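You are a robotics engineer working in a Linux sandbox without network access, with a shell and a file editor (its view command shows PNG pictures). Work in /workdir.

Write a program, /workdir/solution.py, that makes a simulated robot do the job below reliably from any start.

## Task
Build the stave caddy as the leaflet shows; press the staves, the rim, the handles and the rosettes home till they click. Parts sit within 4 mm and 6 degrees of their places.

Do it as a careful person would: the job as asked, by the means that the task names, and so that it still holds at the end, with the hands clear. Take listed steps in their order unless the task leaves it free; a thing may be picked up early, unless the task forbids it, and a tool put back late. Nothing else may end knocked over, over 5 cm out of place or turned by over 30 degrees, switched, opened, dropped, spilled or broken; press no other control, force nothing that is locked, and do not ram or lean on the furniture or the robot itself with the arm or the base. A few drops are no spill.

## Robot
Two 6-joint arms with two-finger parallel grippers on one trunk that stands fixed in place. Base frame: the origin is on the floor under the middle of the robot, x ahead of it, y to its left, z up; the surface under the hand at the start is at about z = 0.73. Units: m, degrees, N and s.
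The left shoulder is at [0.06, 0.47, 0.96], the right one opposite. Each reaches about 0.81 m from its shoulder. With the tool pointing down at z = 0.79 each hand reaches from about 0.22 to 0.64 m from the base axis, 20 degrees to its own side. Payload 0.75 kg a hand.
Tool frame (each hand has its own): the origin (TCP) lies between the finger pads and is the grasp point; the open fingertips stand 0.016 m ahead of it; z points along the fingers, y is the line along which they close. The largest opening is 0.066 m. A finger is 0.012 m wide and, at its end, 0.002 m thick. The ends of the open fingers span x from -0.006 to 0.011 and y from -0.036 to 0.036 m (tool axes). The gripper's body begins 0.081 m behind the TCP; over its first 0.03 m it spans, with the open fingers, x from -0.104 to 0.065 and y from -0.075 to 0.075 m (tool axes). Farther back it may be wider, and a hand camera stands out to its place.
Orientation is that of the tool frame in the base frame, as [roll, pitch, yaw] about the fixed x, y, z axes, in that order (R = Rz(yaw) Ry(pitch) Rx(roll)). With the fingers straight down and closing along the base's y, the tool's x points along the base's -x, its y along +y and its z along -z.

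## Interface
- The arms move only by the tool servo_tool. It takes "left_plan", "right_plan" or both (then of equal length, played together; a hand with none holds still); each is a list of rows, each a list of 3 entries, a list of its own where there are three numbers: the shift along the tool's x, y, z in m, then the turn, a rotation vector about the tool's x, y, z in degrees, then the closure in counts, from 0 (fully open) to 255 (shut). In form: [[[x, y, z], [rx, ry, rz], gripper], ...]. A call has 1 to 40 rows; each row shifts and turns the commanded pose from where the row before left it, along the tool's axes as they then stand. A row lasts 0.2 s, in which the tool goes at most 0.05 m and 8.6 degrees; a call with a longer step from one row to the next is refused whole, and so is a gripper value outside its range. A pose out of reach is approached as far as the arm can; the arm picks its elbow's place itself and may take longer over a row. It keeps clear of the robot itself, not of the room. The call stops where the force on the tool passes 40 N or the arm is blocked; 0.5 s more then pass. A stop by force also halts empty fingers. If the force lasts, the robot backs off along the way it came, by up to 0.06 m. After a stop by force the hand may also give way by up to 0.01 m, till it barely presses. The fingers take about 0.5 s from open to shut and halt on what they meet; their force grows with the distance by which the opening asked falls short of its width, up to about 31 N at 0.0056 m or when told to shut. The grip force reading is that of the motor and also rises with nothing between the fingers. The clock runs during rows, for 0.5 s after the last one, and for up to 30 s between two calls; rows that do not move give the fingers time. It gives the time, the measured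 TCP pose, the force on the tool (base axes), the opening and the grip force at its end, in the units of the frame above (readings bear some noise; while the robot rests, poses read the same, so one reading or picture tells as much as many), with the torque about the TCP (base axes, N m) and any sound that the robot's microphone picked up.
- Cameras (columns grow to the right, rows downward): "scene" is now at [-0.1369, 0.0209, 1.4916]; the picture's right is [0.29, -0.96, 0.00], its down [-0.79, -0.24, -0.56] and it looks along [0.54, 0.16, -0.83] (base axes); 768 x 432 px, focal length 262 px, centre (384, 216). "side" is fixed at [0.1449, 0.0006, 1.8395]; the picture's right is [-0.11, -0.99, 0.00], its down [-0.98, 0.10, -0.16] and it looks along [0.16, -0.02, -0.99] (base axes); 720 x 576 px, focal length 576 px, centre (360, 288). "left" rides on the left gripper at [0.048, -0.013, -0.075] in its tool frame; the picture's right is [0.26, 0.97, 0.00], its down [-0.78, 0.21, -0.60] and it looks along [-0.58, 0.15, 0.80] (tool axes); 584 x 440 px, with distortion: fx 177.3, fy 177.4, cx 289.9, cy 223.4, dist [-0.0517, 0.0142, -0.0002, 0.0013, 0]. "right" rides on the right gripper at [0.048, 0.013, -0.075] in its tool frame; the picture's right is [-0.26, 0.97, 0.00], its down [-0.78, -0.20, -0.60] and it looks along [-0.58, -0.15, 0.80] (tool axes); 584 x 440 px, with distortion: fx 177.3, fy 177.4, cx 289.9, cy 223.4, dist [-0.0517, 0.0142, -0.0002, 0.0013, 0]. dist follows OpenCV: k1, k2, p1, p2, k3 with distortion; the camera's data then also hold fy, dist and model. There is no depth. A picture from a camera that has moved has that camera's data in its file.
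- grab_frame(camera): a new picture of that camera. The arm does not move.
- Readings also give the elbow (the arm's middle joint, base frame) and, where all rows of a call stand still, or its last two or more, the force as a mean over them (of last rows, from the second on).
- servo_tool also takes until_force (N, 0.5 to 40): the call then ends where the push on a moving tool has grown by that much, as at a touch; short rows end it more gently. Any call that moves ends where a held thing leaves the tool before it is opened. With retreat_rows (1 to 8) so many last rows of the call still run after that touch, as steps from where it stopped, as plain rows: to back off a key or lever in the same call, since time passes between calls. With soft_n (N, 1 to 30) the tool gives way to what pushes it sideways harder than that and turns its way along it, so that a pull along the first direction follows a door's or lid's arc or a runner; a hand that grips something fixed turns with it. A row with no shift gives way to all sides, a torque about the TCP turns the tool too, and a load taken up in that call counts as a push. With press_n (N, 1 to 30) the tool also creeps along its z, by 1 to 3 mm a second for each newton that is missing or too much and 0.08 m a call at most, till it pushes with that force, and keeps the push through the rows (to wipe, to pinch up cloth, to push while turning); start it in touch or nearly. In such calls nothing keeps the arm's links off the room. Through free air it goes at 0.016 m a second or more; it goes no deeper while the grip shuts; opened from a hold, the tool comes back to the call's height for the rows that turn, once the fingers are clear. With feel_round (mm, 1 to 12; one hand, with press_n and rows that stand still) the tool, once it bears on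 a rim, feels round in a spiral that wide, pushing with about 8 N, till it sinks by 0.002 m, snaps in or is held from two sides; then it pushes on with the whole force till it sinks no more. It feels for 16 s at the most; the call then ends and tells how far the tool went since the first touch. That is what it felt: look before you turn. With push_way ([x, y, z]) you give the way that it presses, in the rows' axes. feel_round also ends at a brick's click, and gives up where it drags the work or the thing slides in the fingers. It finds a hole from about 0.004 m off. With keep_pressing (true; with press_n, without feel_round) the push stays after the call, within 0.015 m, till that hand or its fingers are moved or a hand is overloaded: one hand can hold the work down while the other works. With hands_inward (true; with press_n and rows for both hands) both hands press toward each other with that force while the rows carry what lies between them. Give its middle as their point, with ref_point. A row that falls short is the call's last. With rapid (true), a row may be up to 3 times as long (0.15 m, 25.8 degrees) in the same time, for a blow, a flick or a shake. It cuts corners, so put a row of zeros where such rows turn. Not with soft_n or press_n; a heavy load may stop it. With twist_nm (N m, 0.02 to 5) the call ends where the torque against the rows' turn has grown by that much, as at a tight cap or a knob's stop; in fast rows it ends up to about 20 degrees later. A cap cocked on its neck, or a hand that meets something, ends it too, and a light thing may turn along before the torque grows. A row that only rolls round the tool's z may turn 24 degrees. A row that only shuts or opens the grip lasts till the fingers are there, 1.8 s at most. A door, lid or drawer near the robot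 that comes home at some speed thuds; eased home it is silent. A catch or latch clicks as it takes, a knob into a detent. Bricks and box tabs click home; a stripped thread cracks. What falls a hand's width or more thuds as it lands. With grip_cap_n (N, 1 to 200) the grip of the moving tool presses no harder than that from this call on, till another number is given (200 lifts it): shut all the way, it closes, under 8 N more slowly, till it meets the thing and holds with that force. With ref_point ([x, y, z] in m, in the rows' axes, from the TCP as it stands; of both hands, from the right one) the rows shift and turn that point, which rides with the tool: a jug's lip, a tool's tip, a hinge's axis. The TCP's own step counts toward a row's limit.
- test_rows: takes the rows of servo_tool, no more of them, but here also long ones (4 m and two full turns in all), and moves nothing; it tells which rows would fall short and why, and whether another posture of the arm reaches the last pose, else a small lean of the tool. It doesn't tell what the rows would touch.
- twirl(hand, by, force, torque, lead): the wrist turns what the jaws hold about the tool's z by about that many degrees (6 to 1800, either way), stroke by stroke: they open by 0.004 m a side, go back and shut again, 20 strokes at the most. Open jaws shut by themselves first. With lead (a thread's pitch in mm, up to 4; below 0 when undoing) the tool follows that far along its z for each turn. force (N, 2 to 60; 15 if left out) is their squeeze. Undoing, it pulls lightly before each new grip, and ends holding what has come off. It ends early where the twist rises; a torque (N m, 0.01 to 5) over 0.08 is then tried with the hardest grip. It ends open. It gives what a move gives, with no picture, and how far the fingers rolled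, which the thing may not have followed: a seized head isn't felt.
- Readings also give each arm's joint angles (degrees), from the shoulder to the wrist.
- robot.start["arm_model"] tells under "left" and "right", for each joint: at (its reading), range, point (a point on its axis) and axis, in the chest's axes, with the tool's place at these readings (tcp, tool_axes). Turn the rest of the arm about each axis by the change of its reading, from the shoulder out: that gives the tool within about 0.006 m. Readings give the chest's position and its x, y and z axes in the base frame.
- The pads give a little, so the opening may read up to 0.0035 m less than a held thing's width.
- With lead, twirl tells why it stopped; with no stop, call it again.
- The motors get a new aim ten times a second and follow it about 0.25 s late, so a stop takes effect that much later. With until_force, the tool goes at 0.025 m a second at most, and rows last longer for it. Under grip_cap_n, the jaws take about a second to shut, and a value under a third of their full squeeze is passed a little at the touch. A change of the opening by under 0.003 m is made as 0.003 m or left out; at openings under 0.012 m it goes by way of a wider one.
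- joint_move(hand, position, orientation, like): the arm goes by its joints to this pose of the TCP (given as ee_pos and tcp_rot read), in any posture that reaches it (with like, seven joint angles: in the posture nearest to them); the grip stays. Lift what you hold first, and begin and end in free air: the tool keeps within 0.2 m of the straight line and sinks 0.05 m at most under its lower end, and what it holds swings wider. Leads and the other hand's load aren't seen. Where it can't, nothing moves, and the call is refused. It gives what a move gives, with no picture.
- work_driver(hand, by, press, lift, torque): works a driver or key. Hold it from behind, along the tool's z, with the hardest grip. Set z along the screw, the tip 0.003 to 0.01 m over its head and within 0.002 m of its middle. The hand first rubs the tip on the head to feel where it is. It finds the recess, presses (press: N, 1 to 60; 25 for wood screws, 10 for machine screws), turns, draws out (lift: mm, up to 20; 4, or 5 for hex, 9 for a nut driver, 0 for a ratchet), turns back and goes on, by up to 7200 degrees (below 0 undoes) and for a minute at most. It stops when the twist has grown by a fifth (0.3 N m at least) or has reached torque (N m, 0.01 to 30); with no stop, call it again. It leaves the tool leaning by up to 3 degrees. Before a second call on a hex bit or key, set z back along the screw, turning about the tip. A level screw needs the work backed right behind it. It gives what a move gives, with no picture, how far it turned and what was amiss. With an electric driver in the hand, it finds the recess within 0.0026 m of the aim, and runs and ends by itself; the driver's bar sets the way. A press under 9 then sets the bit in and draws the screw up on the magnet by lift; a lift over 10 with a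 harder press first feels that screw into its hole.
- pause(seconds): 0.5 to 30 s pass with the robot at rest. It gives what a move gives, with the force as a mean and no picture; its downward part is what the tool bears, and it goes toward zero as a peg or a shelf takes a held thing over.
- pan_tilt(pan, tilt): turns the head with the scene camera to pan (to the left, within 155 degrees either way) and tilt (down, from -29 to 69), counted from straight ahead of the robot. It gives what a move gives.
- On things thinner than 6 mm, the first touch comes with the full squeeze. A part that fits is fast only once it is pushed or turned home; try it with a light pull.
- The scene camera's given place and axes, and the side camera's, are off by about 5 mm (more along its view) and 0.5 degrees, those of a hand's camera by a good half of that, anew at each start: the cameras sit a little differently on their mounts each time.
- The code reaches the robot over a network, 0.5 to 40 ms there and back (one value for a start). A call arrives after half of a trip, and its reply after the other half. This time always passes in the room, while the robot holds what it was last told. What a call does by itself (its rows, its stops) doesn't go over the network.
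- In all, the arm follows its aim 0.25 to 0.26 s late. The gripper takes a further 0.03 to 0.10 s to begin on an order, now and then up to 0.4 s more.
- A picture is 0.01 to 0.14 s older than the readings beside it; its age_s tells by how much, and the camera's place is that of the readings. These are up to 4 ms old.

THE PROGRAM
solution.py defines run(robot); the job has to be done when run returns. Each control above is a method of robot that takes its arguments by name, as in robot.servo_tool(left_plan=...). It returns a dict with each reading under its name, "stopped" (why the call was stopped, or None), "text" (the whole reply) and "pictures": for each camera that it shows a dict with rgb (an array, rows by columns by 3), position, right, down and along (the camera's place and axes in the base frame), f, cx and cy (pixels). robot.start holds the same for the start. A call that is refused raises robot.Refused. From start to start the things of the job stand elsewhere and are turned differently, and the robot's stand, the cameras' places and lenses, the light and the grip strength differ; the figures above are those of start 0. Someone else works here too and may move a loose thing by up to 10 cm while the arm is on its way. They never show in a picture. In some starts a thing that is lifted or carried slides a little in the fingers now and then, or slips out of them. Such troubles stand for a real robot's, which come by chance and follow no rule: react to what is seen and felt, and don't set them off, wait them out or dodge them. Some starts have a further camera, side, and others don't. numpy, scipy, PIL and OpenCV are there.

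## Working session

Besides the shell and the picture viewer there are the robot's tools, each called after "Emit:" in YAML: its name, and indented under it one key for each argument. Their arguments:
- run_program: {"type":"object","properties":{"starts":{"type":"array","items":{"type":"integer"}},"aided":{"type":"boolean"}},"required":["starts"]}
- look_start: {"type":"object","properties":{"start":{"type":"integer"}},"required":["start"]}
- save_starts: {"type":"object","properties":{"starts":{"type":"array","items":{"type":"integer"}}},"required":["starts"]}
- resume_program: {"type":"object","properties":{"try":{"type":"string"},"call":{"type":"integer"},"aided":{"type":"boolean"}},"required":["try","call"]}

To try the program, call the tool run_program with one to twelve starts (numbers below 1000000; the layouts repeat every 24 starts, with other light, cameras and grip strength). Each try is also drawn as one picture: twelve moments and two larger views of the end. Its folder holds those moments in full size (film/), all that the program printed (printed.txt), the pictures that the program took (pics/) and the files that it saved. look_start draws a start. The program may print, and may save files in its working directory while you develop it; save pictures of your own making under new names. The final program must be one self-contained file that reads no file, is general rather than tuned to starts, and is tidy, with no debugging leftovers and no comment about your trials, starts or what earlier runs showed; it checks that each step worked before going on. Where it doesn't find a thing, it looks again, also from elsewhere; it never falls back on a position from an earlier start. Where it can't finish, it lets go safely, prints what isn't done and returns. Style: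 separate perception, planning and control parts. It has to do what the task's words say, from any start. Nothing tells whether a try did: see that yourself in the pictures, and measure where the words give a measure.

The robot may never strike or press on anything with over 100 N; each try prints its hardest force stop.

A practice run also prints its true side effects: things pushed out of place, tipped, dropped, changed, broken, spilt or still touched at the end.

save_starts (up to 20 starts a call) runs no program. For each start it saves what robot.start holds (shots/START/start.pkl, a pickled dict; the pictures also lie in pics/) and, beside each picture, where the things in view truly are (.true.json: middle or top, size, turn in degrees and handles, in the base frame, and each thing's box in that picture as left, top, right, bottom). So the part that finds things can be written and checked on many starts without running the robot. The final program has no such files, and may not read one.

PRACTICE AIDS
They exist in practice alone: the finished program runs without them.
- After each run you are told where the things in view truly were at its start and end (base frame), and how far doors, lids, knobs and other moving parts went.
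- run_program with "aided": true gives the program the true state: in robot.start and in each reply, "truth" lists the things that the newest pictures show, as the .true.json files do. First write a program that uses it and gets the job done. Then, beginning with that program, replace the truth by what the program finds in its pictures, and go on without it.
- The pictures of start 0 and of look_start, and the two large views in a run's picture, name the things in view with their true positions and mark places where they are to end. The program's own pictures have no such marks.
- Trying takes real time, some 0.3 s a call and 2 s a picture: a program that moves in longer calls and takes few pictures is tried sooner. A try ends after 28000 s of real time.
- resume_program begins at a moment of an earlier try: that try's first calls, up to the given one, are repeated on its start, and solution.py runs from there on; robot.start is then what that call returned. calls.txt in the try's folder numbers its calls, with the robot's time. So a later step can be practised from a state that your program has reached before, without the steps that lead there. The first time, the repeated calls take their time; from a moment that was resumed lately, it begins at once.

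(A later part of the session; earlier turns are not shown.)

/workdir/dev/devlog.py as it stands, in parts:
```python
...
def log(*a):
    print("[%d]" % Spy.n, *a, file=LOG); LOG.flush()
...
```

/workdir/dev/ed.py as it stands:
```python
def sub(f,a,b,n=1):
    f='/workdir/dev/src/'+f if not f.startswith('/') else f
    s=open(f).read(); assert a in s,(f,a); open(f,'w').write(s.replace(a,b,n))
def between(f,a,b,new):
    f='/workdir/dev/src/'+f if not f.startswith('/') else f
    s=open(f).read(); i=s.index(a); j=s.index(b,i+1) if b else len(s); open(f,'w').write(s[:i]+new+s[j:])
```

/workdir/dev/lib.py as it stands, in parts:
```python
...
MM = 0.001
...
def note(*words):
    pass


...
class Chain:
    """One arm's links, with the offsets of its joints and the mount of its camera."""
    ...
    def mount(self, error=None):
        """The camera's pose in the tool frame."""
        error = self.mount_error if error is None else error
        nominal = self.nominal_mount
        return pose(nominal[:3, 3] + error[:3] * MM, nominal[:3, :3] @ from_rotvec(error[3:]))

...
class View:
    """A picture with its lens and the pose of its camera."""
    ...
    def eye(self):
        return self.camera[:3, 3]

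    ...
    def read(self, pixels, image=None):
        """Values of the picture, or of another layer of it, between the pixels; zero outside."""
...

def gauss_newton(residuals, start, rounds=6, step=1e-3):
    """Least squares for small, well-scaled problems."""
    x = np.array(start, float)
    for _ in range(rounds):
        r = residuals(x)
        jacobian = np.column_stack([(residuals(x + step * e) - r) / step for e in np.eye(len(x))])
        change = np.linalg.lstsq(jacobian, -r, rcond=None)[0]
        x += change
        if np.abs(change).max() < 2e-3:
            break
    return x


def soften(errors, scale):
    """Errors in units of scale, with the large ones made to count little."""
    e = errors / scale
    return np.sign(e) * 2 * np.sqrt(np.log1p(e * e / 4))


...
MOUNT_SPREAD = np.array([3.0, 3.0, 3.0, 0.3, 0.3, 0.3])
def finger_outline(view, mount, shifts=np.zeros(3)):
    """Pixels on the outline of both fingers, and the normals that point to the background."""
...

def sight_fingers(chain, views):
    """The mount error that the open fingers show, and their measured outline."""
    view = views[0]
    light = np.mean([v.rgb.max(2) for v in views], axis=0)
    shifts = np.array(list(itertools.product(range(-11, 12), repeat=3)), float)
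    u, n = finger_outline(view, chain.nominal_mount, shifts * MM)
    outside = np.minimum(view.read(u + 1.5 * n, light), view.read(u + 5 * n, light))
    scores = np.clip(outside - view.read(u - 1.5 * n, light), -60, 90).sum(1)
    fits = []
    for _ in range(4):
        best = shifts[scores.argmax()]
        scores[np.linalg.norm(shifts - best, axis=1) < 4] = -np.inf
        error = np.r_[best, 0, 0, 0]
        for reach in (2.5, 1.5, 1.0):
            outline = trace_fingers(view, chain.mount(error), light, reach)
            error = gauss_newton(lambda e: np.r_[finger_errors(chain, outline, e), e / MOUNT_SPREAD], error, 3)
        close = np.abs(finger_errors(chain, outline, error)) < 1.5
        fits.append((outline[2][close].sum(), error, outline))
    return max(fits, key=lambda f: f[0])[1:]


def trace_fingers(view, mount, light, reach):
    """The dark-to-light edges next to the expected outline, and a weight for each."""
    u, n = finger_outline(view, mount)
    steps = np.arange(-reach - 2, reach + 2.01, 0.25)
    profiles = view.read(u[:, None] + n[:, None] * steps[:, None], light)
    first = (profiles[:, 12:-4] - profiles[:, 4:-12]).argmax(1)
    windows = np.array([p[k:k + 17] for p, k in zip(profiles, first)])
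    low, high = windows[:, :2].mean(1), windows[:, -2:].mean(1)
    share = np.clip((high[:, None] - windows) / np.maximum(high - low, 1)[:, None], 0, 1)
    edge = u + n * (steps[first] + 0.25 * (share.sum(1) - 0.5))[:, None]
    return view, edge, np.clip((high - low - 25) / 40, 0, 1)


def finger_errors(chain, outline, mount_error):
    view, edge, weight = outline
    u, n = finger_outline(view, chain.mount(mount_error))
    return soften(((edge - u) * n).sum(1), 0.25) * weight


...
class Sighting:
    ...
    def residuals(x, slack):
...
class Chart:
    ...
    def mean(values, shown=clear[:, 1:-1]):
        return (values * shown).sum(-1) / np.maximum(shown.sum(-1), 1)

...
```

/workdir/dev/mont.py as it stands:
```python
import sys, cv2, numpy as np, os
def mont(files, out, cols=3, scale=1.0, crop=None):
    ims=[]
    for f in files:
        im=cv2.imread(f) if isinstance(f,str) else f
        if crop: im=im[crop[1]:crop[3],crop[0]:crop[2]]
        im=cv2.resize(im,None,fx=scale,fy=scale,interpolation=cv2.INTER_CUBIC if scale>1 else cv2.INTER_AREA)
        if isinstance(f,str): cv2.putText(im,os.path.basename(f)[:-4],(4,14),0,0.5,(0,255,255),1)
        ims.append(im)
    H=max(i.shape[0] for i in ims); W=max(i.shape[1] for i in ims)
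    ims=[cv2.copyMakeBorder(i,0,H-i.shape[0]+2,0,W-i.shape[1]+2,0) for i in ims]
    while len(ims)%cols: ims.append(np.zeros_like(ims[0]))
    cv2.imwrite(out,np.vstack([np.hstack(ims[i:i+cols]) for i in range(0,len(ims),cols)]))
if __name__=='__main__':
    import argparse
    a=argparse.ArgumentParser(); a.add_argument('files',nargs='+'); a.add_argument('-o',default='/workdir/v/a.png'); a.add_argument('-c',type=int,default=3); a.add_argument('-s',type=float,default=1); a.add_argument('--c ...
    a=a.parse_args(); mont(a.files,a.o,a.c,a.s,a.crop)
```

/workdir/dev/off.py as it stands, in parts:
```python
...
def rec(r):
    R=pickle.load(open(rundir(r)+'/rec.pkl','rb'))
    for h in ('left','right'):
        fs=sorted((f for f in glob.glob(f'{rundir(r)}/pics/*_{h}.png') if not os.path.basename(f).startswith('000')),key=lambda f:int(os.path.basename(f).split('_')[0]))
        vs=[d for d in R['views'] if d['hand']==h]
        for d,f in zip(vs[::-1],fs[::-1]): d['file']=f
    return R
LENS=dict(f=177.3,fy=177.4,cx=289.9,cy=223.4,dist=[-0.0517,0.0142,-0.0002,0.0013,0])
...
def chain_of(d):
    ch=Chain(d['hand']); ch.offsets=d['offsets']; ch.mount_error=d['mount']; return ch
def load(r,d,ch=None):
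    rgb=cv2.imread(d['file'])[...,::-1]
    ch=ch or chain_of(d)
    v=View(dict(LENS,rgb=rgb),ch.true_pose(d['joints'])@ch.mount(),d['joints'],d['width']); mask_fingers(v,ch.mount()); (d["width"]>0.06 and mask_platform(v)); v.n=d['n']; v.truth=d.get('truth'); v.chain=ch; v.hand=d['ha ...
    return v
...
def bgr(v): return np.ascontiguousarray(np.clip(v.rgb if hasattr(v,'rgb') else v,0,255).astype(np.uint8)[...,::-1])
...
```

View /workdir/v/a.png

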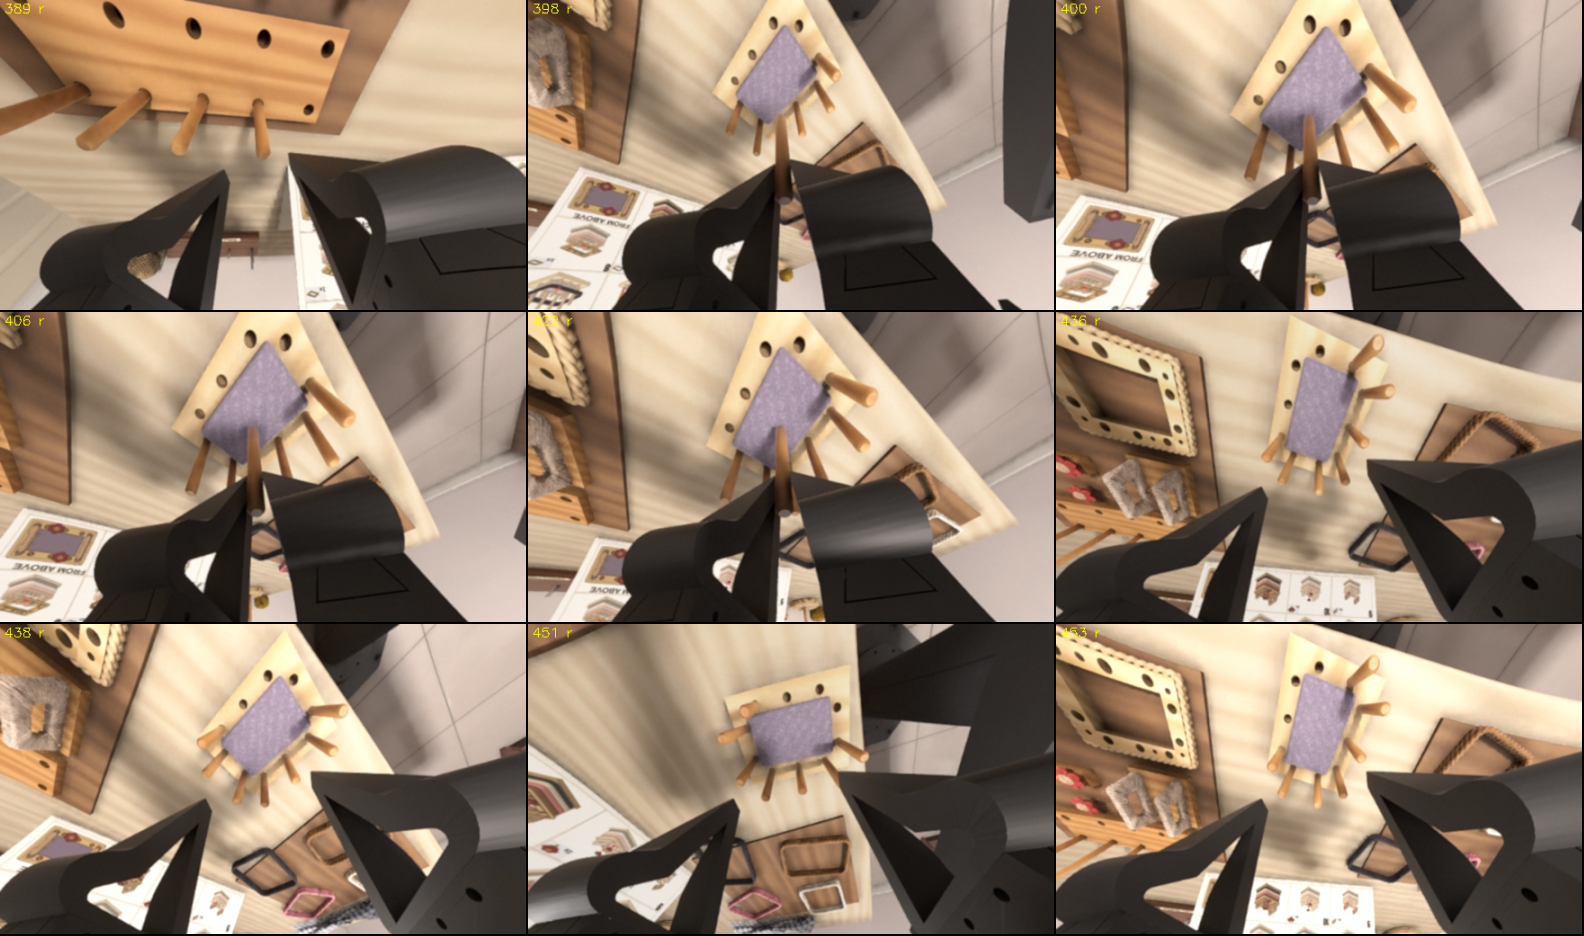

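```bash
cd /workdir/dev; cat src/35_calib.py; cat > q20.py <<'EOF'
from off import *
import sys
ims=[]
for r in sys.argv[1:]:
    R=rec(r); last=[d for d in R['views'] if d['hand']=='right'][-1]; ch=chain_of(last)
    ds=[d for d in R['views'] if d['hand']=='right'][:8]; vs=[load(r,d,ch) for d in ds]
    e0,ol=sight_fingers(Chain('right'),vs)
    print(r,'final',ch.mount_error,'fingers only',e0,'offsets',ch.offsets, 'close',(np.abs(finger_errors(ch,ol,ch.mount_error))<1.5).sum(), ol[2].sum())
    im=cv2.resize(bgr(np.mean([v.rgb for v in vs],0)),None,fx=2.5,fy=2.5,interpolation=cv2.INTER_CUBIC)
    for e,c in((ch.mount_error,(0,255,0)),(e0,(0,0,255))):
        for u in finger_outline(vs[0],ch.mount(e))[0]: cv2.circle(im,tuple(int(x) for x in (u+.5)*2.5),2,c,-1)
    ims.append(im[350:950,250:1250])
mont(ims,'/workdir/v/a.png',2,0.8)
EOF
./py q20.py 071_start70 074_start90 074_start93 074_start91
```

```text
OFFSET_SPREAD = np.array([1.0, 1.0, 1.5, 4.0, 4.0, 4.0])


def calibrate(records, outlines):
    """Sets the joint offsets and camera mounts that make the sighted plates lie flat and keep still.

    A record holds a chain, a plate's name, its height and a sighting; outlines are those of each
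    chain's fingers. A plate that was moved between two sightings only loses that one tie.
    Returns by how much each sighting misses its height.
    """
    chains = list(outlines)
    heights = np.array([z for _, _, z, _ in records])
    names = [name for _, name, _, _ in records]
    ties = [(i, names.index(name, i + 1)) for i, name in enumerate(names) if name in names[i + 1:]]

    def plates(x):
        own = dict(zip(chains, x.reshape(-1, 12)))
        mounts = {chain: chain.mount(own[chain][6:]) for chain in chains}
        return np.array([chain.forward(s.view.joints + own[chain][:6]) @ mounts[chain] @ s.from_camera
                         for chain, _, _, s in records])

    def residuals(x, slack):
        p = plates(x)
        parts = [soften(p[:, 2, 3] - heights, 0.5 * MM * slack), soften(p[:, :2, 2].ravel(), 0.004 * slack)]
        for i, j in ties:
            turn = wrap(yaw_of(p[i]) - yaw_of(p[j]), 180)
            parts.append(soften(np.r_[(p[i, :2, 3] - p[j, :2, 3]) / MM, 2 * turn], 0.5 * slack))
        for chain, own in zip(chains, x.reshape(-1, 12)):
            parts += [own[:6] / OFFSET_SPREAD, own[6:] / MOUNT_SPREAD, finger_errors(chain, outlines[chain], own[6:])]
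        return np.concatenate(parts)

    x = np.concatenate([np.r_[chain.offsets, chain.mount_error] for chain in chains])
    for slack in (12, 4, 1):
        x = gauss_newton(lambda x: residuals(x, slack), x, rounds=3)
    for chain, own in zip(chains, x.reshape(-1, 12)):
        chain.offsets, chain.mount_error = own[:6], own[6:]
    return plates(x)
071_start70 final [-0.84 -5.52 10.17  0.09  0.97 -0.87] fingers only [-0.73 -5.67 10.47 -0.07  1.11 -0.84] offsets [ 0.52 -0.56 -0.55  0.93 -2.13  3.17] close 55 52.209282
074_start90 final [-2.04 -5.53  8.19  0.17  1.02 -0.92] fingers only [-1.99 -5.49  8.39  0.07  1.   -0.91] offsets [-0.17 -0.67  0.24 -0.36 -1.44 -3.52] close 58 54.448093
074_start93 final [-6.44 -3.71  6.93  0.07  0.78 -0.61] fingers only [-6.36 -3.67  7.23 -0.08  0.77 -0.6 ] offsets [-0.68 -0.61 -0.14 -0.42  1.16 -2.29] close 56 53.521404
074_start91 final [-0.62 -0.8  -1.37  0.07  0.24  0.07] fingers only [-0.53 -0.65 -1.13 -0.07  0.18  0.09] offsets [ 1.31  0.11  0.08 -5.14  0.85 -2.35] close 62 59.160694
```

View /workdir/v/a.png

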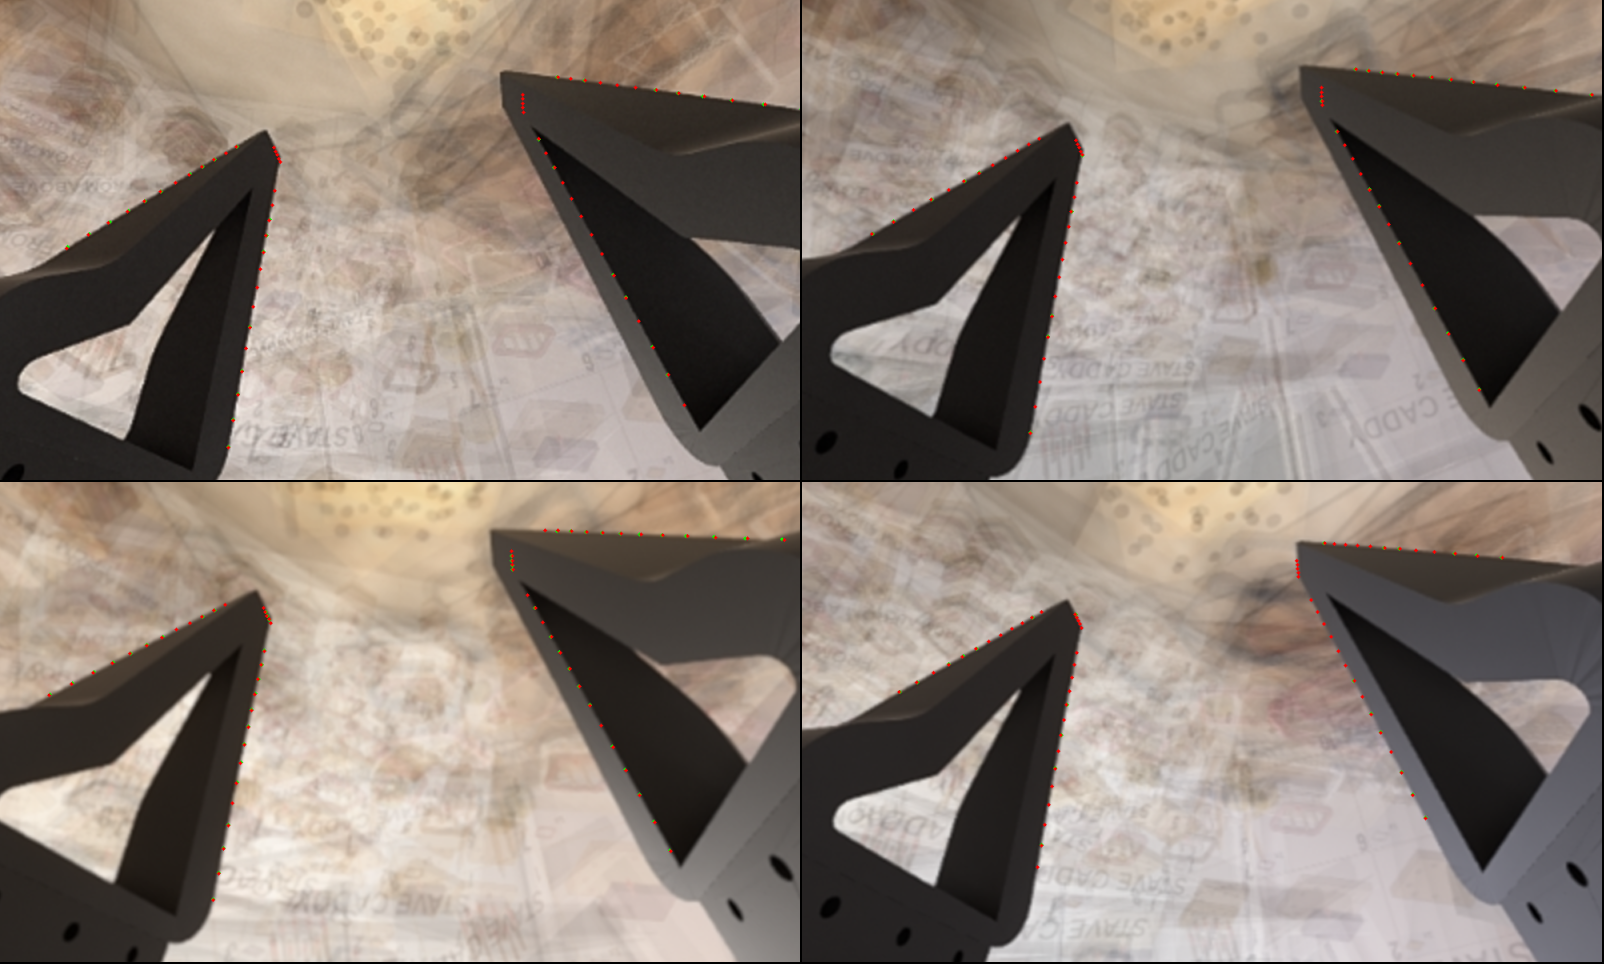

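```bash
cd /workdir/dev; cat > q21.py <<'EOF'
from off import *
import sys
D={}
for d in sorted(glob.glob('/workdir/runs/0[4567]*')):
    if not os.path.exists(d+'/rec.pkl'): continue
    try: R=rec(d)
    except Exception as e: continue
    if not R['views'] or R['views'][0]['n']>8 or R['calls'][0][1]!='joint_move': continue
    s=d.split('start')[-1]
    for h in('left','right'):
        ds=[x for x in R['views'] if x['hand']==h][:8]
        if len(ds)<8: continue
        last=[x for x in R['views'] if x['hand']==h][-1]
        D[s,h]=dict(rgb=np.array([cv2.imread(x['file'])[...,::-1] for x in ds]),width=ds[0]['width'],mount=last['mount'])
    rec.cache_clear()
pickle.dump(D,open('/tmp/fingers.pkl','wb')); print(len(D))
for k,v in D.items():
    if np.abs(v['mount'][:3]).max()>5.5 or np.abs(v['mount'][3:]).max()>0.6: print(k,v['mount'])
print(np.std([v['mount'] for v in D.values()],0))
EOF
./py q21.py; cat > q22.py <<'EOF'
from off import *
D=pickle.load(open('/tmp/fingers.pkl','rb'))
for k in [('70','right'),('90','right'),('93','right'),('91','right')]:
    chain=Chain(k[1]); views=[View(dict(LENS,rgb=x),np.eye(4),None,D[k]['width']) for x in D[k]['rgb']]
    view = views[0]
    light = np.mean([v.rgb.max(2) for v in views], axis=0)
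    shifts = np.array(list(itertools.product(range(-11, 12), repeat=3)), float)
    u, n = finger_outline(view, chain.nominal_mount, shifts * MM)
    outside = np.minimum(view.read(u + 1.5 * n, light), view.read(u + 5 * n, light))
    scores = np.clip(outside - view.read(u - 1.5 * n, light), -60, 90).sum(1)
    for _ in range(8):
        best = shifts[scores.argmax()]; sc=scores.max()
        scores[np.linalg.norm(shifts - best, axis=1) < 4] = -np.inf
        error = np.r_[best, 0, 0, 0]
        for reach in (2.5, 1.5, 1.0):
            outline = trace_fingers(view, chain.mount(error), light, reach)
            error = gauss_newton(lambda e: np.r_[finger_errors(chain, outline, e), e / MOUNT_SPREAD], error, 3)
        close = np.abs(finger_errors(chain, outline, error)) < 1.5
        print(k,best,int(sc),error,outline[2][close].sum().round(1),close.sum())
EOF
./py q22.py
```

```text
160
('12', 'left') [ 2.66  1.4   6.76  0.19 -1.13  1.01]
('15', 'left') [-2.61  4.79  7.71  0.07 -0.77  0.85]
('0', 'right') [ 0.38 -0.37 -5.76 -0.2   0.17 -0.06]
('22', 'left') [-3.05  5.84  7.09  0.21 -0.61  0.9 ]
('26', 'left') [ 1.58 -4.81 -7.45 -0.06  0.43  0.04]
('30', 'right') [-2.01 -2.83  5.74  0.32  0.2  -0.16]
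('46', 'left') [  4.82   1.21 -10.23  -0.17  -0.65   1.12]
('35', 'left') [-0.07  1.36 -2.1  -0.06  0.68  0.17]
('35', 'right') [ 6.83  2.37 -3.99  0.14 -0.18  0.17]
('56', 'right') [-2.96 -0.58  0.02  0.25 -0.05  0.74]
('57', 'left') [-2.51  1.91  6.34  0.1   0.29 -0.22]
('59', 'right') [-2.55 -5.34 11.05 -0.13  1.01 -0.86]
('61', 'right') [-1.17  0.09  6.43 -0.15  0.03 -0.04]
('67', 'right') [-3.17 -0.34  6.06  0.12  0.03  0.16]
('70', 'right') [-0.84 -5.52 10.17  0.09  0.97 -0.87]
('76', 'right') [-5.11 -7.24  8.72  0.33  0.97 -0.64]
('86', 'right') [-0.44  0.01  5.78  0.23  0.26  0.12]
('87', 'right') [-0.8  -0.19  8.8   0.01  0.04  0.05]
('89', 'left') [-2.5   4.57  4.12  0.21 -0.7   0.77]
('90', 'right') [-2.04 -5.53  8.19  0.17  1.02 -0.92]
('92', 'right') [-4.85 -3.33  6.48 -0.01  0.07  0.14]
('93', 'right') [-6.44 -3.71  6.93  0.07  0.78 -0.61]
[2.08 2.07 3.32 0.16 0.28 0.27]
('70', 'right') [ 2. -1.  2.] 5048 [ 1.93 -0.75  1.2  -0.06 -0.15 -0.06] 42.3 62
('70', 'right') [ 0. -2.  7.] 3738 [-0.68 -5.48 10.28 -0.09  1.02 -0.82] 46.9 57
('70', 'right') [ 4. -2. -4.] 3225 [ 1.38 -0.47  1.73 -0.02 -0.22 -0.33] 29.5 61
('70', 'right') [-1. -3. 11.] 3113 [-0.73 -5.67 10.47 -0.07  1.11 -0.84] 48.2 58
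('70', 'right') [ 3. -1. 11.] 2806 [ 2.04 -0.66  6.35 -0.13 -0.03  0.09] 30.0 56
('70', 'right') [ 4.  2. -2.] 2802 [ 1.74 -0.35  1.78  0.08  0.04  0.11] 31.0 62
('70', 'right') [  8.   6. -11.] 2740 [ 1.6   0.09  2.2  -0.11 -0.23  0.28] 44.6 58
('70', 'right') [ 6.  4. -7.] 2724 [ 1.3  -0.61  2.95 -0.03 -0.07  0.12] 41.8 61
('90', 'right') [ 0. -1.  2.] 4549 [ 1.78  3.   -4.96  0.   -0.75  0.72] 35.3 37
('90', 'right') [ 1.  0. -2.] 3892 [-1.99 -5.49  8.39  0.07  1.   -0.91] 50.4 58
('90', 'right') [-2. -3.  7.] 3185 [ 1.54  2.6  -4.31  0.03 -0.7   0.62] 39.5 41
('90', 'right') [ 2.  1. -6.] 3006 [-1.31 -1.84  7.14 -0.07 -0.34  0.16] 25.4 46
('90', 'right') [  5.   4. -10.] 2812 [ 0.93  0.04 -0.97  0.04 -0.03 -0.07] 30.0 61
('90', 'right') [-2. -4. 11.] 2725 [ 0.44  0.31 -0.76  0.11 -0.29  0.1 ] 43.0 62
('90', 'right') [ 2. -1.  7.] 2659 [-0.17  0.83  0.24 -0.04 -0.79  0.32] 45.5 49
('90', 'right') [ 2. -1. 11.] 2503 [ 1.14 -0.76  6.07  0.01 -0.05 -0.07] 31.0 60
('93', 'right') [-5.  1.  0.] 4808 [-2.65 -0.   -5.83 -0.02 -0.19 -0.33] 32.2 41
('93', 'right') [-7. -2.  8.] 3721 [-6.36 -3.67  7.23 -0.08  0.77 -0.6 ] 47.7 56
('93', 'right') [-4.  1. -4.] 3637 [1.35 4.04 2.87 0.04 0.14 0.08] 15.4 60
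('93', 'right') [-6. -1.  4.] 3326 [-2.88 -0.02 -0.16 -0.54  0.64 -0.67] 36.3 41
('93', 'right') [-2.  3. -9.] 3034 [-4.35  0.93 -0.32 -0.19 -0.12  0.03] 61.8 62
('93', 'right') [-7.  2.  7.] 2914 [-4.4   0.94 -0.33 -0.15 -0.14  0.  ] 61.6 62
('93', 'right') [ -1.  -1. -11.] 2899 [-4.37  0.93 -0.34 -0.16 -0.13  0.01] 61.7 62
('93', 'right') [  0.   6. -11.] 2860 [-5.05  0.09  1.17 -0.04 -0.03  0.05] 28.0 59
('91', 'right') [-1.  0. -1.] 4735 [-0.53 -0.65 -1.13 -0.07  0.18  0.09] 59.2 62
('91', 'right') [-3. -3.  6.] 3736 [-2.71 -5.84  6.91  0.01  1.35 -0.84] 48.6 54
('91', 'right') [ 0.  0. -5.] 3479 [-3.4   3.23 -8.3  -0.05  0.02 -0.26] 3.4 24
('91', 'right') [  2.   2. -10.] 3095 [-2.85 -5.21  7.1   0.05  1.03 -0.6 ] 48.6 58
('91', 'right') [-2.  0.  3.] 3054 [-0.57 -0.6  -1.16 -0.04  0.15  0.09] 59.4 62
('91', 'right') [-4. -3. 10.] 2928 [-3.7  -4.48  9.24  0.03  0.87 -0.58] 35.8 61
('91', 'right') [ 2. -2. -9.] 2765 [-0.13 -0.83 -1.89 -0.06  0.15  0.18] 21.6 62
('91', 'right') [ 1. -1.  7.] 2351 [-0.02 -0.43  2.28 -0.11  0.03  0.2 ] 27.6 57
```

```bash
cd /workdir/dev; cat > /tmp/e.py <<'EOF'
from ed import *
between("20_view.py","def gauss_newton(","def soften(",'''def gauss_newton(residuals, start, rounds=6, step=1e-3):
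    """Least squares for small, well-scaled problems; a step that overshoots is shortened."""
    x = np.array(start, float)
    for _ in range(rounds):
        r = residuals(x)
        jacobian = np.column_stack([(residuals(x + step * e) - r) / step for e in np.eye(len(x))])
        change = np.linalg.lstsq(jacobian, -r, rcond=None)[0]
        change = min((share * change for share in (1, 0.6, 0.3)), key=lambda c: np.sum(residuals(x + c) ** 2))
        x += change
        if np.abs(change).max() < 2e-3:
            break
    return x


''')
between("20_view.py","def sight_fingers(","def trace_fingers(",'''def sight_fingers(chain, views):
    """The mount error that the open fingers show, and their measured outline."""
    view, light = views[0], np.mean([v.rgb.max(2) for v in views], axis=0)

    def contrast(u, n):
        outside = np.minimum(view.read(u + 1.5 * n, light), view.read(u + 5 * n, light))
        return np.clip(outside - view.read(u - 1.5 * n, light), -60, 120).mean(-1)

    shifts = np.array(list(itertools.product(range(-12, 13), repeat=3)), float)
    scores, fits = contrast(*finger_outline(view, chain.nominal_mount, shifts * MM)), []
    for _ in range(6):
        error = np.r_[shifts[scores.argmax()], 0, 0, 0]
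        scores[np.linalg.norm(shifts - error[:3], axis=1) < 4] = -np.inf
        for reach in (3, 2, 1, 1):
            outline = trace_fingers(view, chain.mount(error), light, reach)
            error = gauss_newton(lambda e: np.r_[finger_errors(chain, outline, e, reach / 4), e / MOUNT_SPREAD], error, 3)
        fits.append((contrast(*finger_outline(view, chain.mount(error))), error, outline))
    note("fingers", [round(f[0]) for f in fits])
    return max(fits, key=lambda fit: fit[0])[1:]


''')
sub("20_view.py","def finger_errors(chain, outline, mount_error):","def finger_errors(chain, outline, mount_error, scale=0.25):")
sub("20_view.py","soften(((edge - u) * n).sum(1), 0.25) * weight","soften(((edge - u) * n).sum(1), scale) * weight")
EOF
./py /tmp/e.py; ./build.sh; cat > q23.py <<'EOF'
from off import *
import lib
D=pickle.load(open('/tmp/fingers.pkl','rb')); E=[]; out=[]; lib.note=lambda *w: out.append(w[1])
for k,d in D.items():
    chain=Chain(k[1]); views=[View(dict(LENS,rgb=x),np.eye(4),None,d['width']) for x in d['rgb']]
    e,ol=sight_fingers(chain,views); close=(np.abs(finger_errors(chain,ol,e))<1.5).sum(); E.append(e)
    if close<61 or np.abs(e-d['mount']).max()>1 or np.abs(e[3:]).max()>0.5 or out[-1][0]<max(out[-1])-2: print(k,e,close,'%.0f'%ol[2].sum(),'was',d['mount'],out[-1])
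print(np.std(E,0),np.abs(E).max(0))
EOF
time ./py q23.py
```

```text
('12', 'left') [ 4.38 -3.66  0.61  0.02  0.06 -0.01] 62 60 was [ 2.66  1.4   6.76  0.19 -1.13  1.01] [102, 102, 98, 98, 102, 102]
('13', 'left') [ 4.37 -1.19  0.7  -0.01  0.51  0.29] 62 62 was [ 4.34 -1.18  0.64  0.03  0.52  0.3 ] [105, 105, 90, 105, 90, 105]
('15', 'left') [-2.54  4.83  7.81 -0.02 -0.81  0.83] 58 57 was [-2.61  4.79  7.71  0.07 -0.77  0.85] [80, 89, 80, 89, 80, 80]
('16', 'right') [-3.31 -5.49 11.36 -0.16  1.4  -0.85] 58 57 was [-1.19 -0.37  3.56 -0.21  0.22  0.02] [93, 95, 93, 93, 93, 93]
('18', 'left') [-3.92  0.43 -1.48 -0.12  0.05  0.21] 62 62 was [0. 0. 0. 0. 0. 0.] [99, 99, 99, 86, 99, 99]
('19', 'right') [-2.59 -2.77  6.31  0.16  1.01 -0.52] 58 57 was [-0.7   2.1  -0.98  0.11 -0.05  0.26] [97, 99, 97, 97, 99, 97]
('20', 'left') [-5.83  4.71 12.91 -0.14 -1.05  0.8 ] 58 57 was [-3.87 -0.29  5.34 -0.17  0.05  0.  ] [91, 91, 93, 91, 91, 91]
('0', 'left') [ 2.21 -1.31 -5.94 -0.17 -0.05  0.08] 62 61 was [0. 0. 0. 0. 0. 0.] [107, 107, 96, 96, 107, 56]
('22', 'left') [-2.92  5.97  7.27  0.08 -0.74  0.84] 58 57 was [-3.05  5.84  7.09  0.21 -0.61  0.9 ] [66, 66, 76, 66, 76, 66]
('22', 'right') [-4.13 -5.7  10.39 -0.23  1.   -1.03] 58 55 was [-1.83 -0.7   2.08 -0.26 -0.05 -0.21] [61, 70, 61, 61, 61, 61]
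('34', 'left') [-0.61 -4.47  1.09  0.1   0.17  0.04] 62 60 was [-0.24 -4.45  0.04  0.09  0.24  0.14] [90, 84, 90, 90, 90, 84]
('36', 'left') [-0.51  5.83  7.34  0.16 -1.29  0.93] 57 56 was [ 1.69  0.4  -0.57  0.09  0.03 -0.01] [81, 86, 81, 81, 86, 81]
('41', 'left') [-0.76  2.51 -0.89 -0.03  0.43  0.05] 62 61 was [0. 0. 0. 0. 0. 0.] [90, 90, 90, 80, 90, 90]
('46', 'left') [ 0.65 -1.6   0.53 -0.17 -0.01  0.01] 62 62 was [  4.82   1.21 -10.23  -0.17  -0.65   1.12] [99, 99, 99, 99, 99, 99]
('27', 'right') [-1.31 -3.71  8.14  0.04  1.14 -0.75] 58 57 was [ 0.64  1.29  0.85 -0.01 -0.02  0.11] [91, 91, 100, 91, 91, 91]
('29', 'left') [-3.    2.4   8.46 -0.02 -0.67  0.9 ] 58 57 was [-1.25 -2.62  1.54 -0.07  0.51  0.13] [92, 92, 93, 92, 92, 92]
('29', 'right') [-1.1  -5.72  9.24  0.2   1.1  -0.96] 58 57 was [ 1.15 -0.65  1.51  0.11 -0.06 -0.05] [89, 89, 92, 92, 89, 89]
('32', 'right') [-2.95 -1.36  8.63  0.19  1.41 -0.99] 58 57 was [-1.2   3.12  1.77  0.17  0.54 -0.18] [89, 89, 97, 97, 89, 89]
('33', 'left') [ 3.37 -4.11 -5.2  -0.08  0.39  0.01] 60 62 was [ 3.32 -4.15 -5.27 -0.04  0.42  0.02] [103, 103, 84, 103, 84, 103]
('35', 'left') [ 0.02  1.58 -2.07 -0.11  0.54  0.15] 62 60 was [-0.07  1.36 -2.1  -0.06  0.68  0.17] [83, 72, 83, 83, 83, 83]
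('37', 'right') [-3.53 -5.07  7.82 -0.02  1.13 -0.86] 58 57 was [-1.45 -0.31 -0.15  0.02  0.13 -0.08] [94, 97, 94, 97, 94, 94]
('42', 'left') [-1.78  2.42  9.02 -0.02 -1.03  0.8 ] 58 54 was [-0.1  -2.5   2.1   0.04  0.09 -0.07] [75, 79, 75, 75, 75, 75]
('45', 'left') [-2.13  0.07  5.4  -0.13  0.44 -0.14] 62 62 was [0. 0. 0. 0. 0. 0.] [104, 104, 86, 104, 104, 104]
('49', 'left') [-6.18  3.19  4.75 -0.17  0.28 -0.27] 62 59 was [0. 0. 0. 0. 0. 0.] [95, 95, 75, 95, 95, 95]
('51', 'left') [-2.55  2.15  0.16 -0.25  0.47  0.17] 62 60 was [0. 0. 0. 0. 0. 0.] [80, 80, 80, 80, 80, 80]
('52', 'right') [-1.55 -7.24 10.19 -0.07  1.16 -1.02] 57 57 was [ 0.78 -2.05  1.99 -0.08 -0.07 -0.1 ] [92, 94, 92, 92, 94, 92]
('54', 'left') [ 0.48  0.45  1.44  0.45  0.3  -0.08] 62 61 was [0. 0. 0. 0. 0. 0.] [94, 85, 94, 94, 94, 94]
('62', 'left') [-1.    0.74 -1.16 -0.08  0.24 -0.04] 61 62 was [0. 0. 0. 0. 0. 0.] [108, 108, 108, 108, 108, 108]
('48', 'left') [-0.81  0.97 -2.   -0.28 -0.04  0.15] 60 62 was [-0.85  0.95 -2.05 -0.25 -0.03  0.14] [101, 101, 101, 101, 101, 101]
('56', 'right') [-2.98 -0.38  0.09  0.21 -0.17  0.73] 62 59 was [-2.96 -0.58  0.02  0.25 -0.05  0.74] [94, 97, 97, 94, 97, 97]
('59', 'left') [ 1.87 -0.17  1.75 -0.26  0.19  0.05] 62 62 was [0. 0. 0. 0. 0. 0.] [100, 100, 100, 100, 100, 100]
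('59', 'right') [-0.36 -0.39  3.58 -0.25 -0.02  0.09] 62 61 was [-2.55 -5.34 11.05 -0.13  1.01 -0.86] [102, 102, 82, 102, 102, 102]
('70', 'right') [ 1.36 -0.25  2.92 -0.11 -0.22  0.16] 62 62 was [-0.84 -5.52 10.17  0.09  0.97 -0.87] [100, 100, 87, 100, 100, 100]
('73', 'right') [-4.28 -1.76  0.22 -0.12  0.06  0.03] 60 56 was [-4.35 -1.81 -0.01 -0.01  0.07  0.03] [75, 75, 75, 62, 75, 75]
('76', 'left') [-0.82  6.38  6.48  0.32 -0.93  0.73] 58 57 was [0. 0. 0. 0. 0. 0.] [84, 64, 64, 84, 64, 64]
('76', 'right') [-5.   -7.29  8.94  0.19  1.04 -0.61] 58 57 was [-5.11 -7.24  8.72  0.33  0.97 -0.64] [95, 70, 95, 70, 70, 77]
('83', 'left') [ 0.11 -2.3  -1.31 -0.04  0.26  0.11] 62 54 was [0. 0. 0. 0. 0. 0.] [77, 76, 77, 77, 77, 77]
('83', 'right') [-0.3  -5.82  7.48  0.09  1.24 -0.95] 58 56 was [ 1.9  -0.65 -0.32  0.05  0.03 -0.03] [82, 83, 82, 83, 82, 82]
('84', 'left') [-2.39  2.89  5.94  0.13 -0.97  0.82] 58 57 was [-0.45 -2.01 -1.61  0.11  0.11  0.05] [91, 94, 91, 91, 94, 91]
('84', 'right') [-4.91 -5.6   8.89 -0.01  1.08 -0.68] 58 57 was [-2.71 -1.02  0.75 -0.01  0.23  0.09] [89, 89, 93, 89, 89, 89]
('89', 'left') [-2.35  4.7   4.37  0.05 -0.81  0.73] 58 56 was [-2.5   4.57  4.12  0.21 -0.7   0.77] [76, 82, 76, 76, 76, 81]
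('90', 'right') [ 0.13 -0.33  0.57  0.04 -0.21 -0.06] 62 58 was [-2.04 -5.53  8.19  0.17  1.02 -0.92] [93, 93, 93, 86, 93, 93]
('93', 'left') [-0.57 -2.38 -2.31 -0.22  0.47 -0.08] 62 62 was [0. 0. 0. 0. 0. 0.] [100, 100, 86, 100, 100, 100]
('93', 'right') [-4.35  0.95 -0.35 -0.18 -0.14  0.02] 62 62 was [-6.44 -3.71  6.93  0.07  0.78 -0.61] [96, 96, 81, 96, 96, 96]
[2.18 2.46 3.83 0.16 0.42 0.34] [ 6.79  7.29 12.91  0.45  1.41  1.03]
real	1m29.459s
user	1m27.944s
sys	0m3.110s
```

```bash
cd /workdir/dev; cat > /tmp/e.py <<'EOF'
from ed import *
between("20_view.py","def sight_fingers(","def trace_fingers(",'''def sight_fingers(chain, views):
    """The mount error that the open fingers show, and their measured outline."""
    view, light = views[0], np.mean([v.rgb.max(2) for v in views], axis=0)
    shifts = np.array(list(itertools.product(range(-12, 13), repeat=3)), float)
    u, n = finger_outline(view, chain.nominal_mount, shifts * MM)
    outside = np.minimum(view.read(u + 1.5 * n, light), view.read(u + 5 * n, light))
    scores, fits = np.clip(outside - view.read(u - 1.5 * n, light), -60, 120).sum(1), []

    def residuals(error):
        return np.r_[finger_errors(chain, outline, error, reach / 4), error / MOUNT_SPREAD]

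    for _ in range(6):
        error = np.r_[shifts[scores.argmax()], 0, 0, 0]
        scores[np.linalg.norm(shifts - error[:3], axis=1) < 4] = -np.inf
        for reach in (3, 2, 1, 1):
            outline = trace_fingers(view, chain.mount(error), light, reach)
            error = gauss_newton(residuals, error, 3)
        fits.append((np.sum(residuals(error) ** 2) + 5 * np.sum(outline[2] < 0.2), error, outline))
    note("fingers", [round(f[0]) for f in fits])
    return min(fits, key=lambda fit: fit[0])[1:]


''')
EOF
./py /tmp/e.py; ./build.sh; sed -i 's/if close<61 or .*: print/if close<60 or (np.abs(e-d["mount"]).max()>1 and d["mount"].any()) or np.abs(e[3:]).max()>0.6 or min(out[-1])>30: print/' q23.py; echo 'print(np.percentile([min(o) for o in out],[5,50,95,100]), sorted([min([x for x in o if x>min(o)+5] or [999])-min(o) for o in out])[:10])' >> q23.py; time ./py q23.py
```

```text
('12', 'left') [ 4.38 -3.66  0.6   0.02  0.07 -0.01] 62 60 was [ 2.66  1.4   6.76  0.19 -1.13  1.01] [14, 14, 95, 95, 14, 14]
('15', 'left') [-0.48 -0.06  0.24 -0.07  0.23 -0.06] 62 50 was [-2.61  4.79  7.71  0.07 -0.77  0.85] [49, 83, 49, 83, 49, 49]
('16', 'right') [-1.24 -0.36  3.58 -0.18  0.21  0.01] 62 57 was [-1.19 -0.37  3.56 -0.21  0.22  0.02] [33, 122, 33, 34, 34, 33]
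('22', 'left') [-0.57  0.89 -0.92 -0.02  0.39  0.06] 62 46 was [-3.05  5.84  7.09  0.21 -0.61  0.9 ] [70, 70, 93, 70, 93, 70]
('22', 'right') [-1.8  -0.62  2.4  -0.38 -0.12 -0.24] 62 44 was [-1.83 -0.7   2.08 -0.26 -0.05 -0.21] [86, 109, 86, 87, 87, 82]
('34', 'left') [-0.61 -4.47  1.09  0.1   0.17  0.04] 62 60 was [-0.24 -4.45  0.04  0.09  0.24  0.14] [13, 86, 13, 13, 13, 86]
('36', 'left') [ 1.74  0.41 -0.48  0.03  0.01 -0.03] 62 52 was [ 1.69  0.4  -0.57  0.09  0.03 -0.01] [44, 106, 44, 44, 106, 44]
('46', 'left') [ 0.65 -1.6   0.53 -0.17 -0.01  0.01] 62 62 was [  4.82   1.21 -10.23  -0.17  -0.65   1.12] [8, 7, 8, 8, 8, 8]
('29', 'right') [ 1.06 -0.48  1.54  0.13 -0.16 -0.06] 62 56 was [ 1.15 -0.65  1.51  0.11 -0.06 -0.05] [37, 38, 109, 109, 38, 38]
('32', 'right') [-1.2   3.55  1.9   0.06  0.32 -0.18] 62 54 was [-1.2   3.12  1.77  0.17  0.54 -0.18] [40, 40, 106, 106, 40, 40]
('56', 'right') [-2.98 -0.38  0.09  0.21 -0.17  0.73] 62 59 was [-2.96 -0.58  0.02  0.25 -0.05  0.74] [85, 22, 22, 85, 22, 22]
('59', 'right') [-0.36 -0.39  3.58 -0.25 -0.02  0.09] 62 61 was [-2.55 -5.34 11.05 -0.13  1.01 -0.86] [12, 12, 116, 12, 12, 12]
('70', 'right') [ 1.36 -0.26  2.92 -0.11 -0.22  0.16] 62 62 was [-0.84 -5.52 10.17  0.09  0.97 -0.87] [12, 12, 103, 12, 12, 12]
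('76', 'left') [ 1.43  1.34 -1.54  0.31  0.18 -0.17] 62 45 was [0. 0. 0. 0. 0. 0.] [90, 73, 74, 90, 73, 74]
('76', 'right') [-2.61 -2.41  0.53  0.12  0.04  0.17] 62 47 was [-5.11 -7.24  8.72  0.33  0.97 -0.64] [99, 78, 99, 78, 78, 124]
('83', 'right') [ 1.97 -0.53 -0.13 -0.06 -0.02 -0.01] 62 54 was [ 1.9  -0.65 -0.32  0.05  0.03 -0.03] [43, 105, 43, 105, 42, 37]
('84', 'left') [-0.37 -1.99 -1.5   0.02  0.07  0.02] 62 56 was [-0.45 -2.01 -1.61  0.11  0.11  0.05] [33, 93, 31, 34, 93, 32]
('89', 'left') [-0.23 -0.17 -3.33 -0.03  0.24 -0.04] 62 49 was [-2.5   4.57  4.12  0.21 -0.7   0.77] [64, 81, 64, 64, 64, 81]
('89', 'right') [-4.05 -1.62  4.07 -0.17 -0.2  -0.04] 62 53 was [-4.1  -1.89  3.93 -0.06 -0.06 -0.04] [52, 111, 51, 52, 51, 52]
('90', 'right') [ 0.13 -0.33  0.58  0.04 -0.21 -0.06] 62 58 was [-2.04 -5.53  8.19  0.17  1.02 -0.92] [10, 10, 10, 100, 10, 10]
('93', 'right') [-4.35  0.94 -0.34 -0.18 -0.13  0.02] 62 62 was [-6.44 -3.71  6.93  0.07  0.78 -0.61] [11, 11, 97, 11, 11, 16]
[2.08 1.79 2.84 0.16 0.2  0.16] [6.79 4.85 8.79 0.45 0.54 0.73]
[ 9.  14.  40.2 82. ] [6, 6, 17, 17, 21, 23, 27, 28, 34, 42]
real	1m25.589s
user	1m23.049s
sys	0m3.949s
```

```bash
cd /workdir/dev; cat > q24.py <<'EOF'
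from off import *
D=pickle.load(open('/tmp/fingers.pkl','rb')); ims=[]
for k in [('76','right'),('22','right'),('89','left')]:
    x=D[k]['rgb'].astype(np.float32); l=x.max(3)
    chroma=np.sqrt(((x-x.mean(3,keepdims=True))**2).sum(3))
    for im in (l.mean(0),l.max(0),np.clip(6*chroma.mean(0),0,255)):
        ims.append(cv2.cvtColor(im.astype(np.uint8)[140:380,80:500],cv2.COLOR_GRAY2BGR))
mont(ims,'/workdir/v/a.png',3,1.1)
EOF
./py q24.py
```

```text
(no output)
```

View /workdir/v/a.png

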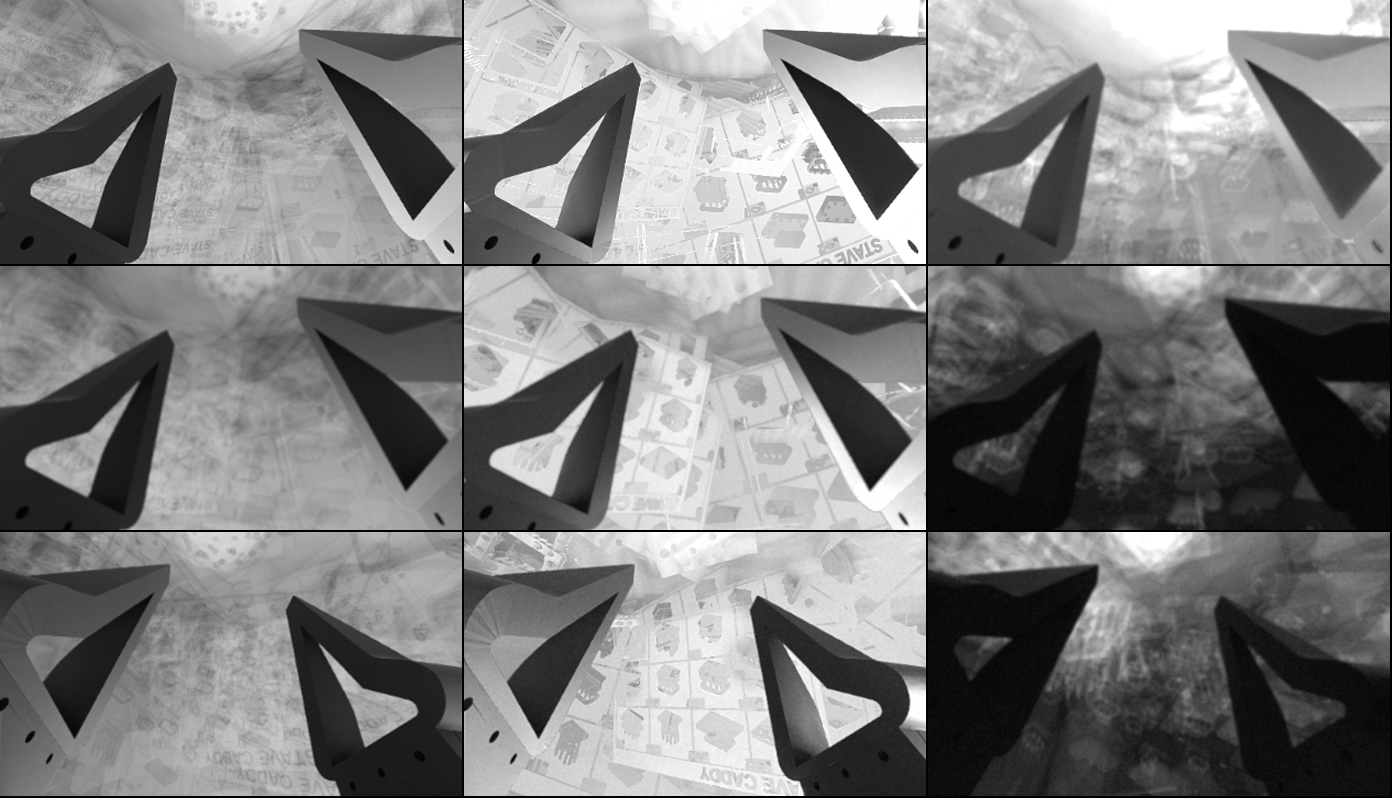

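```bash
cd /workdir/dev; cat > q25.py <<'EOF'
from off import *
import lib
D=pickle.load(open('/tmp/fingers.pkl','rb')); S=[]
for k,d in list(D.items())[::2]+list(D.items())[1::4]:
    chain=Chain(k[1]); views=[View(dict(LENS,rgb=x),np.eye(4),None,d['width']) for x in d['rgb']]
    e,ol=sight_fingers(chain,views)
    if ol[2].sum()>59: S.append((chain,views[0],np.mean([v.rgb.max(2) for v in views],0),e))
print(len(S))
def edge(p): return [((p[0],p[1],-2),(p[2],p[3],-42),-1,10)]
best=None
def data(p,reach):
    lib.FINGER_EDGES=edge(p); return [trace_fingers(v,c.mount(e),l,reach) for c,v,l,e in S]
def res(p,O):
    lib.FINGER_EDGES=edge(p); return np.array([finger_errors(c,(o[0],o[1],np.ones(20)),e,0.5) for (c,v,l,e),o in zip(S,O)])
def con(p):
    lib.FINGER_EDGES=edge(p); t=0
    for c,v,l,e in S[:12]:
        u,n=finger_outline(v,c.mount(e)); t+=np.mean(np.log(v.read(u+1.5*n,l)+10)-np.log(v.read(u-1.5*n,l)+10))
    return t
T=[(a,1.9+dy,b,5.8+dy) for a in np.arange(-7,2,0.7) for b in np.arange(-22,-12,0.7) for dy in (0,)]
p=np.array(max(T,key=con)); print(p)
for reach in (3,2,1.5,1):
    O=data(p,reach); p=least_squares(lambda p:res(p,O).ravel(),p).x; r=res(p,O); print(p,np.abs(r).mean(0).round(1)[::2])
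print(np.mean([o[2] for o in O],0))
EOF
./py q25.py
```

```text
95
[ -7.    1.9 -22.    5.8]
[ -8.58   1.88 -22.94   5.84] [0.1 0.2 0.2 0.2 0.1 0.2 0.2 0.2 0.1 0.2]
[ -8.58   1.89 -22.95   5.84] [0.2 0.2 0.2 0.2 0.1 0.2 0.1 0.1 0.1 0.2]
[ -8.58   1.89 -22.95   5.84] [0.2 0.2 0.2 0.2 0.1 0.2 0.1 0.1 0.1 0.2]
[ -8.58   1.89 -22.95   5.84] [0.2 0.2 0.2 0.2 0.1 0.2 0.1 0.1 0.1 0.2]
[0.98 1.   0.99 0.99 1.   0.99 0.97 0.96 0.97 0.94 0.99 0.99 0.99 0.99 1.   0.99 0.99 0.99 0.97 0.97]
```

```bash
cd /workdir/dev; sed -i 's/np.arange(-7,2,0.7) for b in np.arange(-22,-12,0.7)/np.arange(-5.5,2,0.7) for b in np.arange(-19.5,-12,0.7)/; s/-2),(p\[2\],p\[3\],-42)/-6),(p[2],p[3],-42)/; s/(a,1.9+dy/(a-1.4,2.3+dy/' q25.py; ./py q25.py
```

```text
95
[  0.1   2.3 -12.5   5.8]
[ -0.66   2.72 -13.51   6.19] [0.2 0.2 0.2 0.2 0.2 0.2 0.2 0.7 1.2 1.6]
[ -0.65   2.71 -13.43   6.16] [0.2 0.2 0.2 0.2 0.2 0.2 0.3 0.7 1.2 1.3]
[ -0.67   2.72 -13.26   6.09] [0.2 0.2 0.2 0.2 0.2 0.2 0.3 0.6 1.2 1.3]
[ -0.72   2.74 -13.04   6.  ] [0.2 0.2 0.2 0.2 0.3 0.2 0.3 0.7 1.2 1.3]
[0.56 0.47 0.39 0.34 0.32 0.32 0.34 0.37 0.41 0.45 0.23 0.21 0.19 0.17 0.17 0.17 0.19 0.2  0.22 0.23]
```

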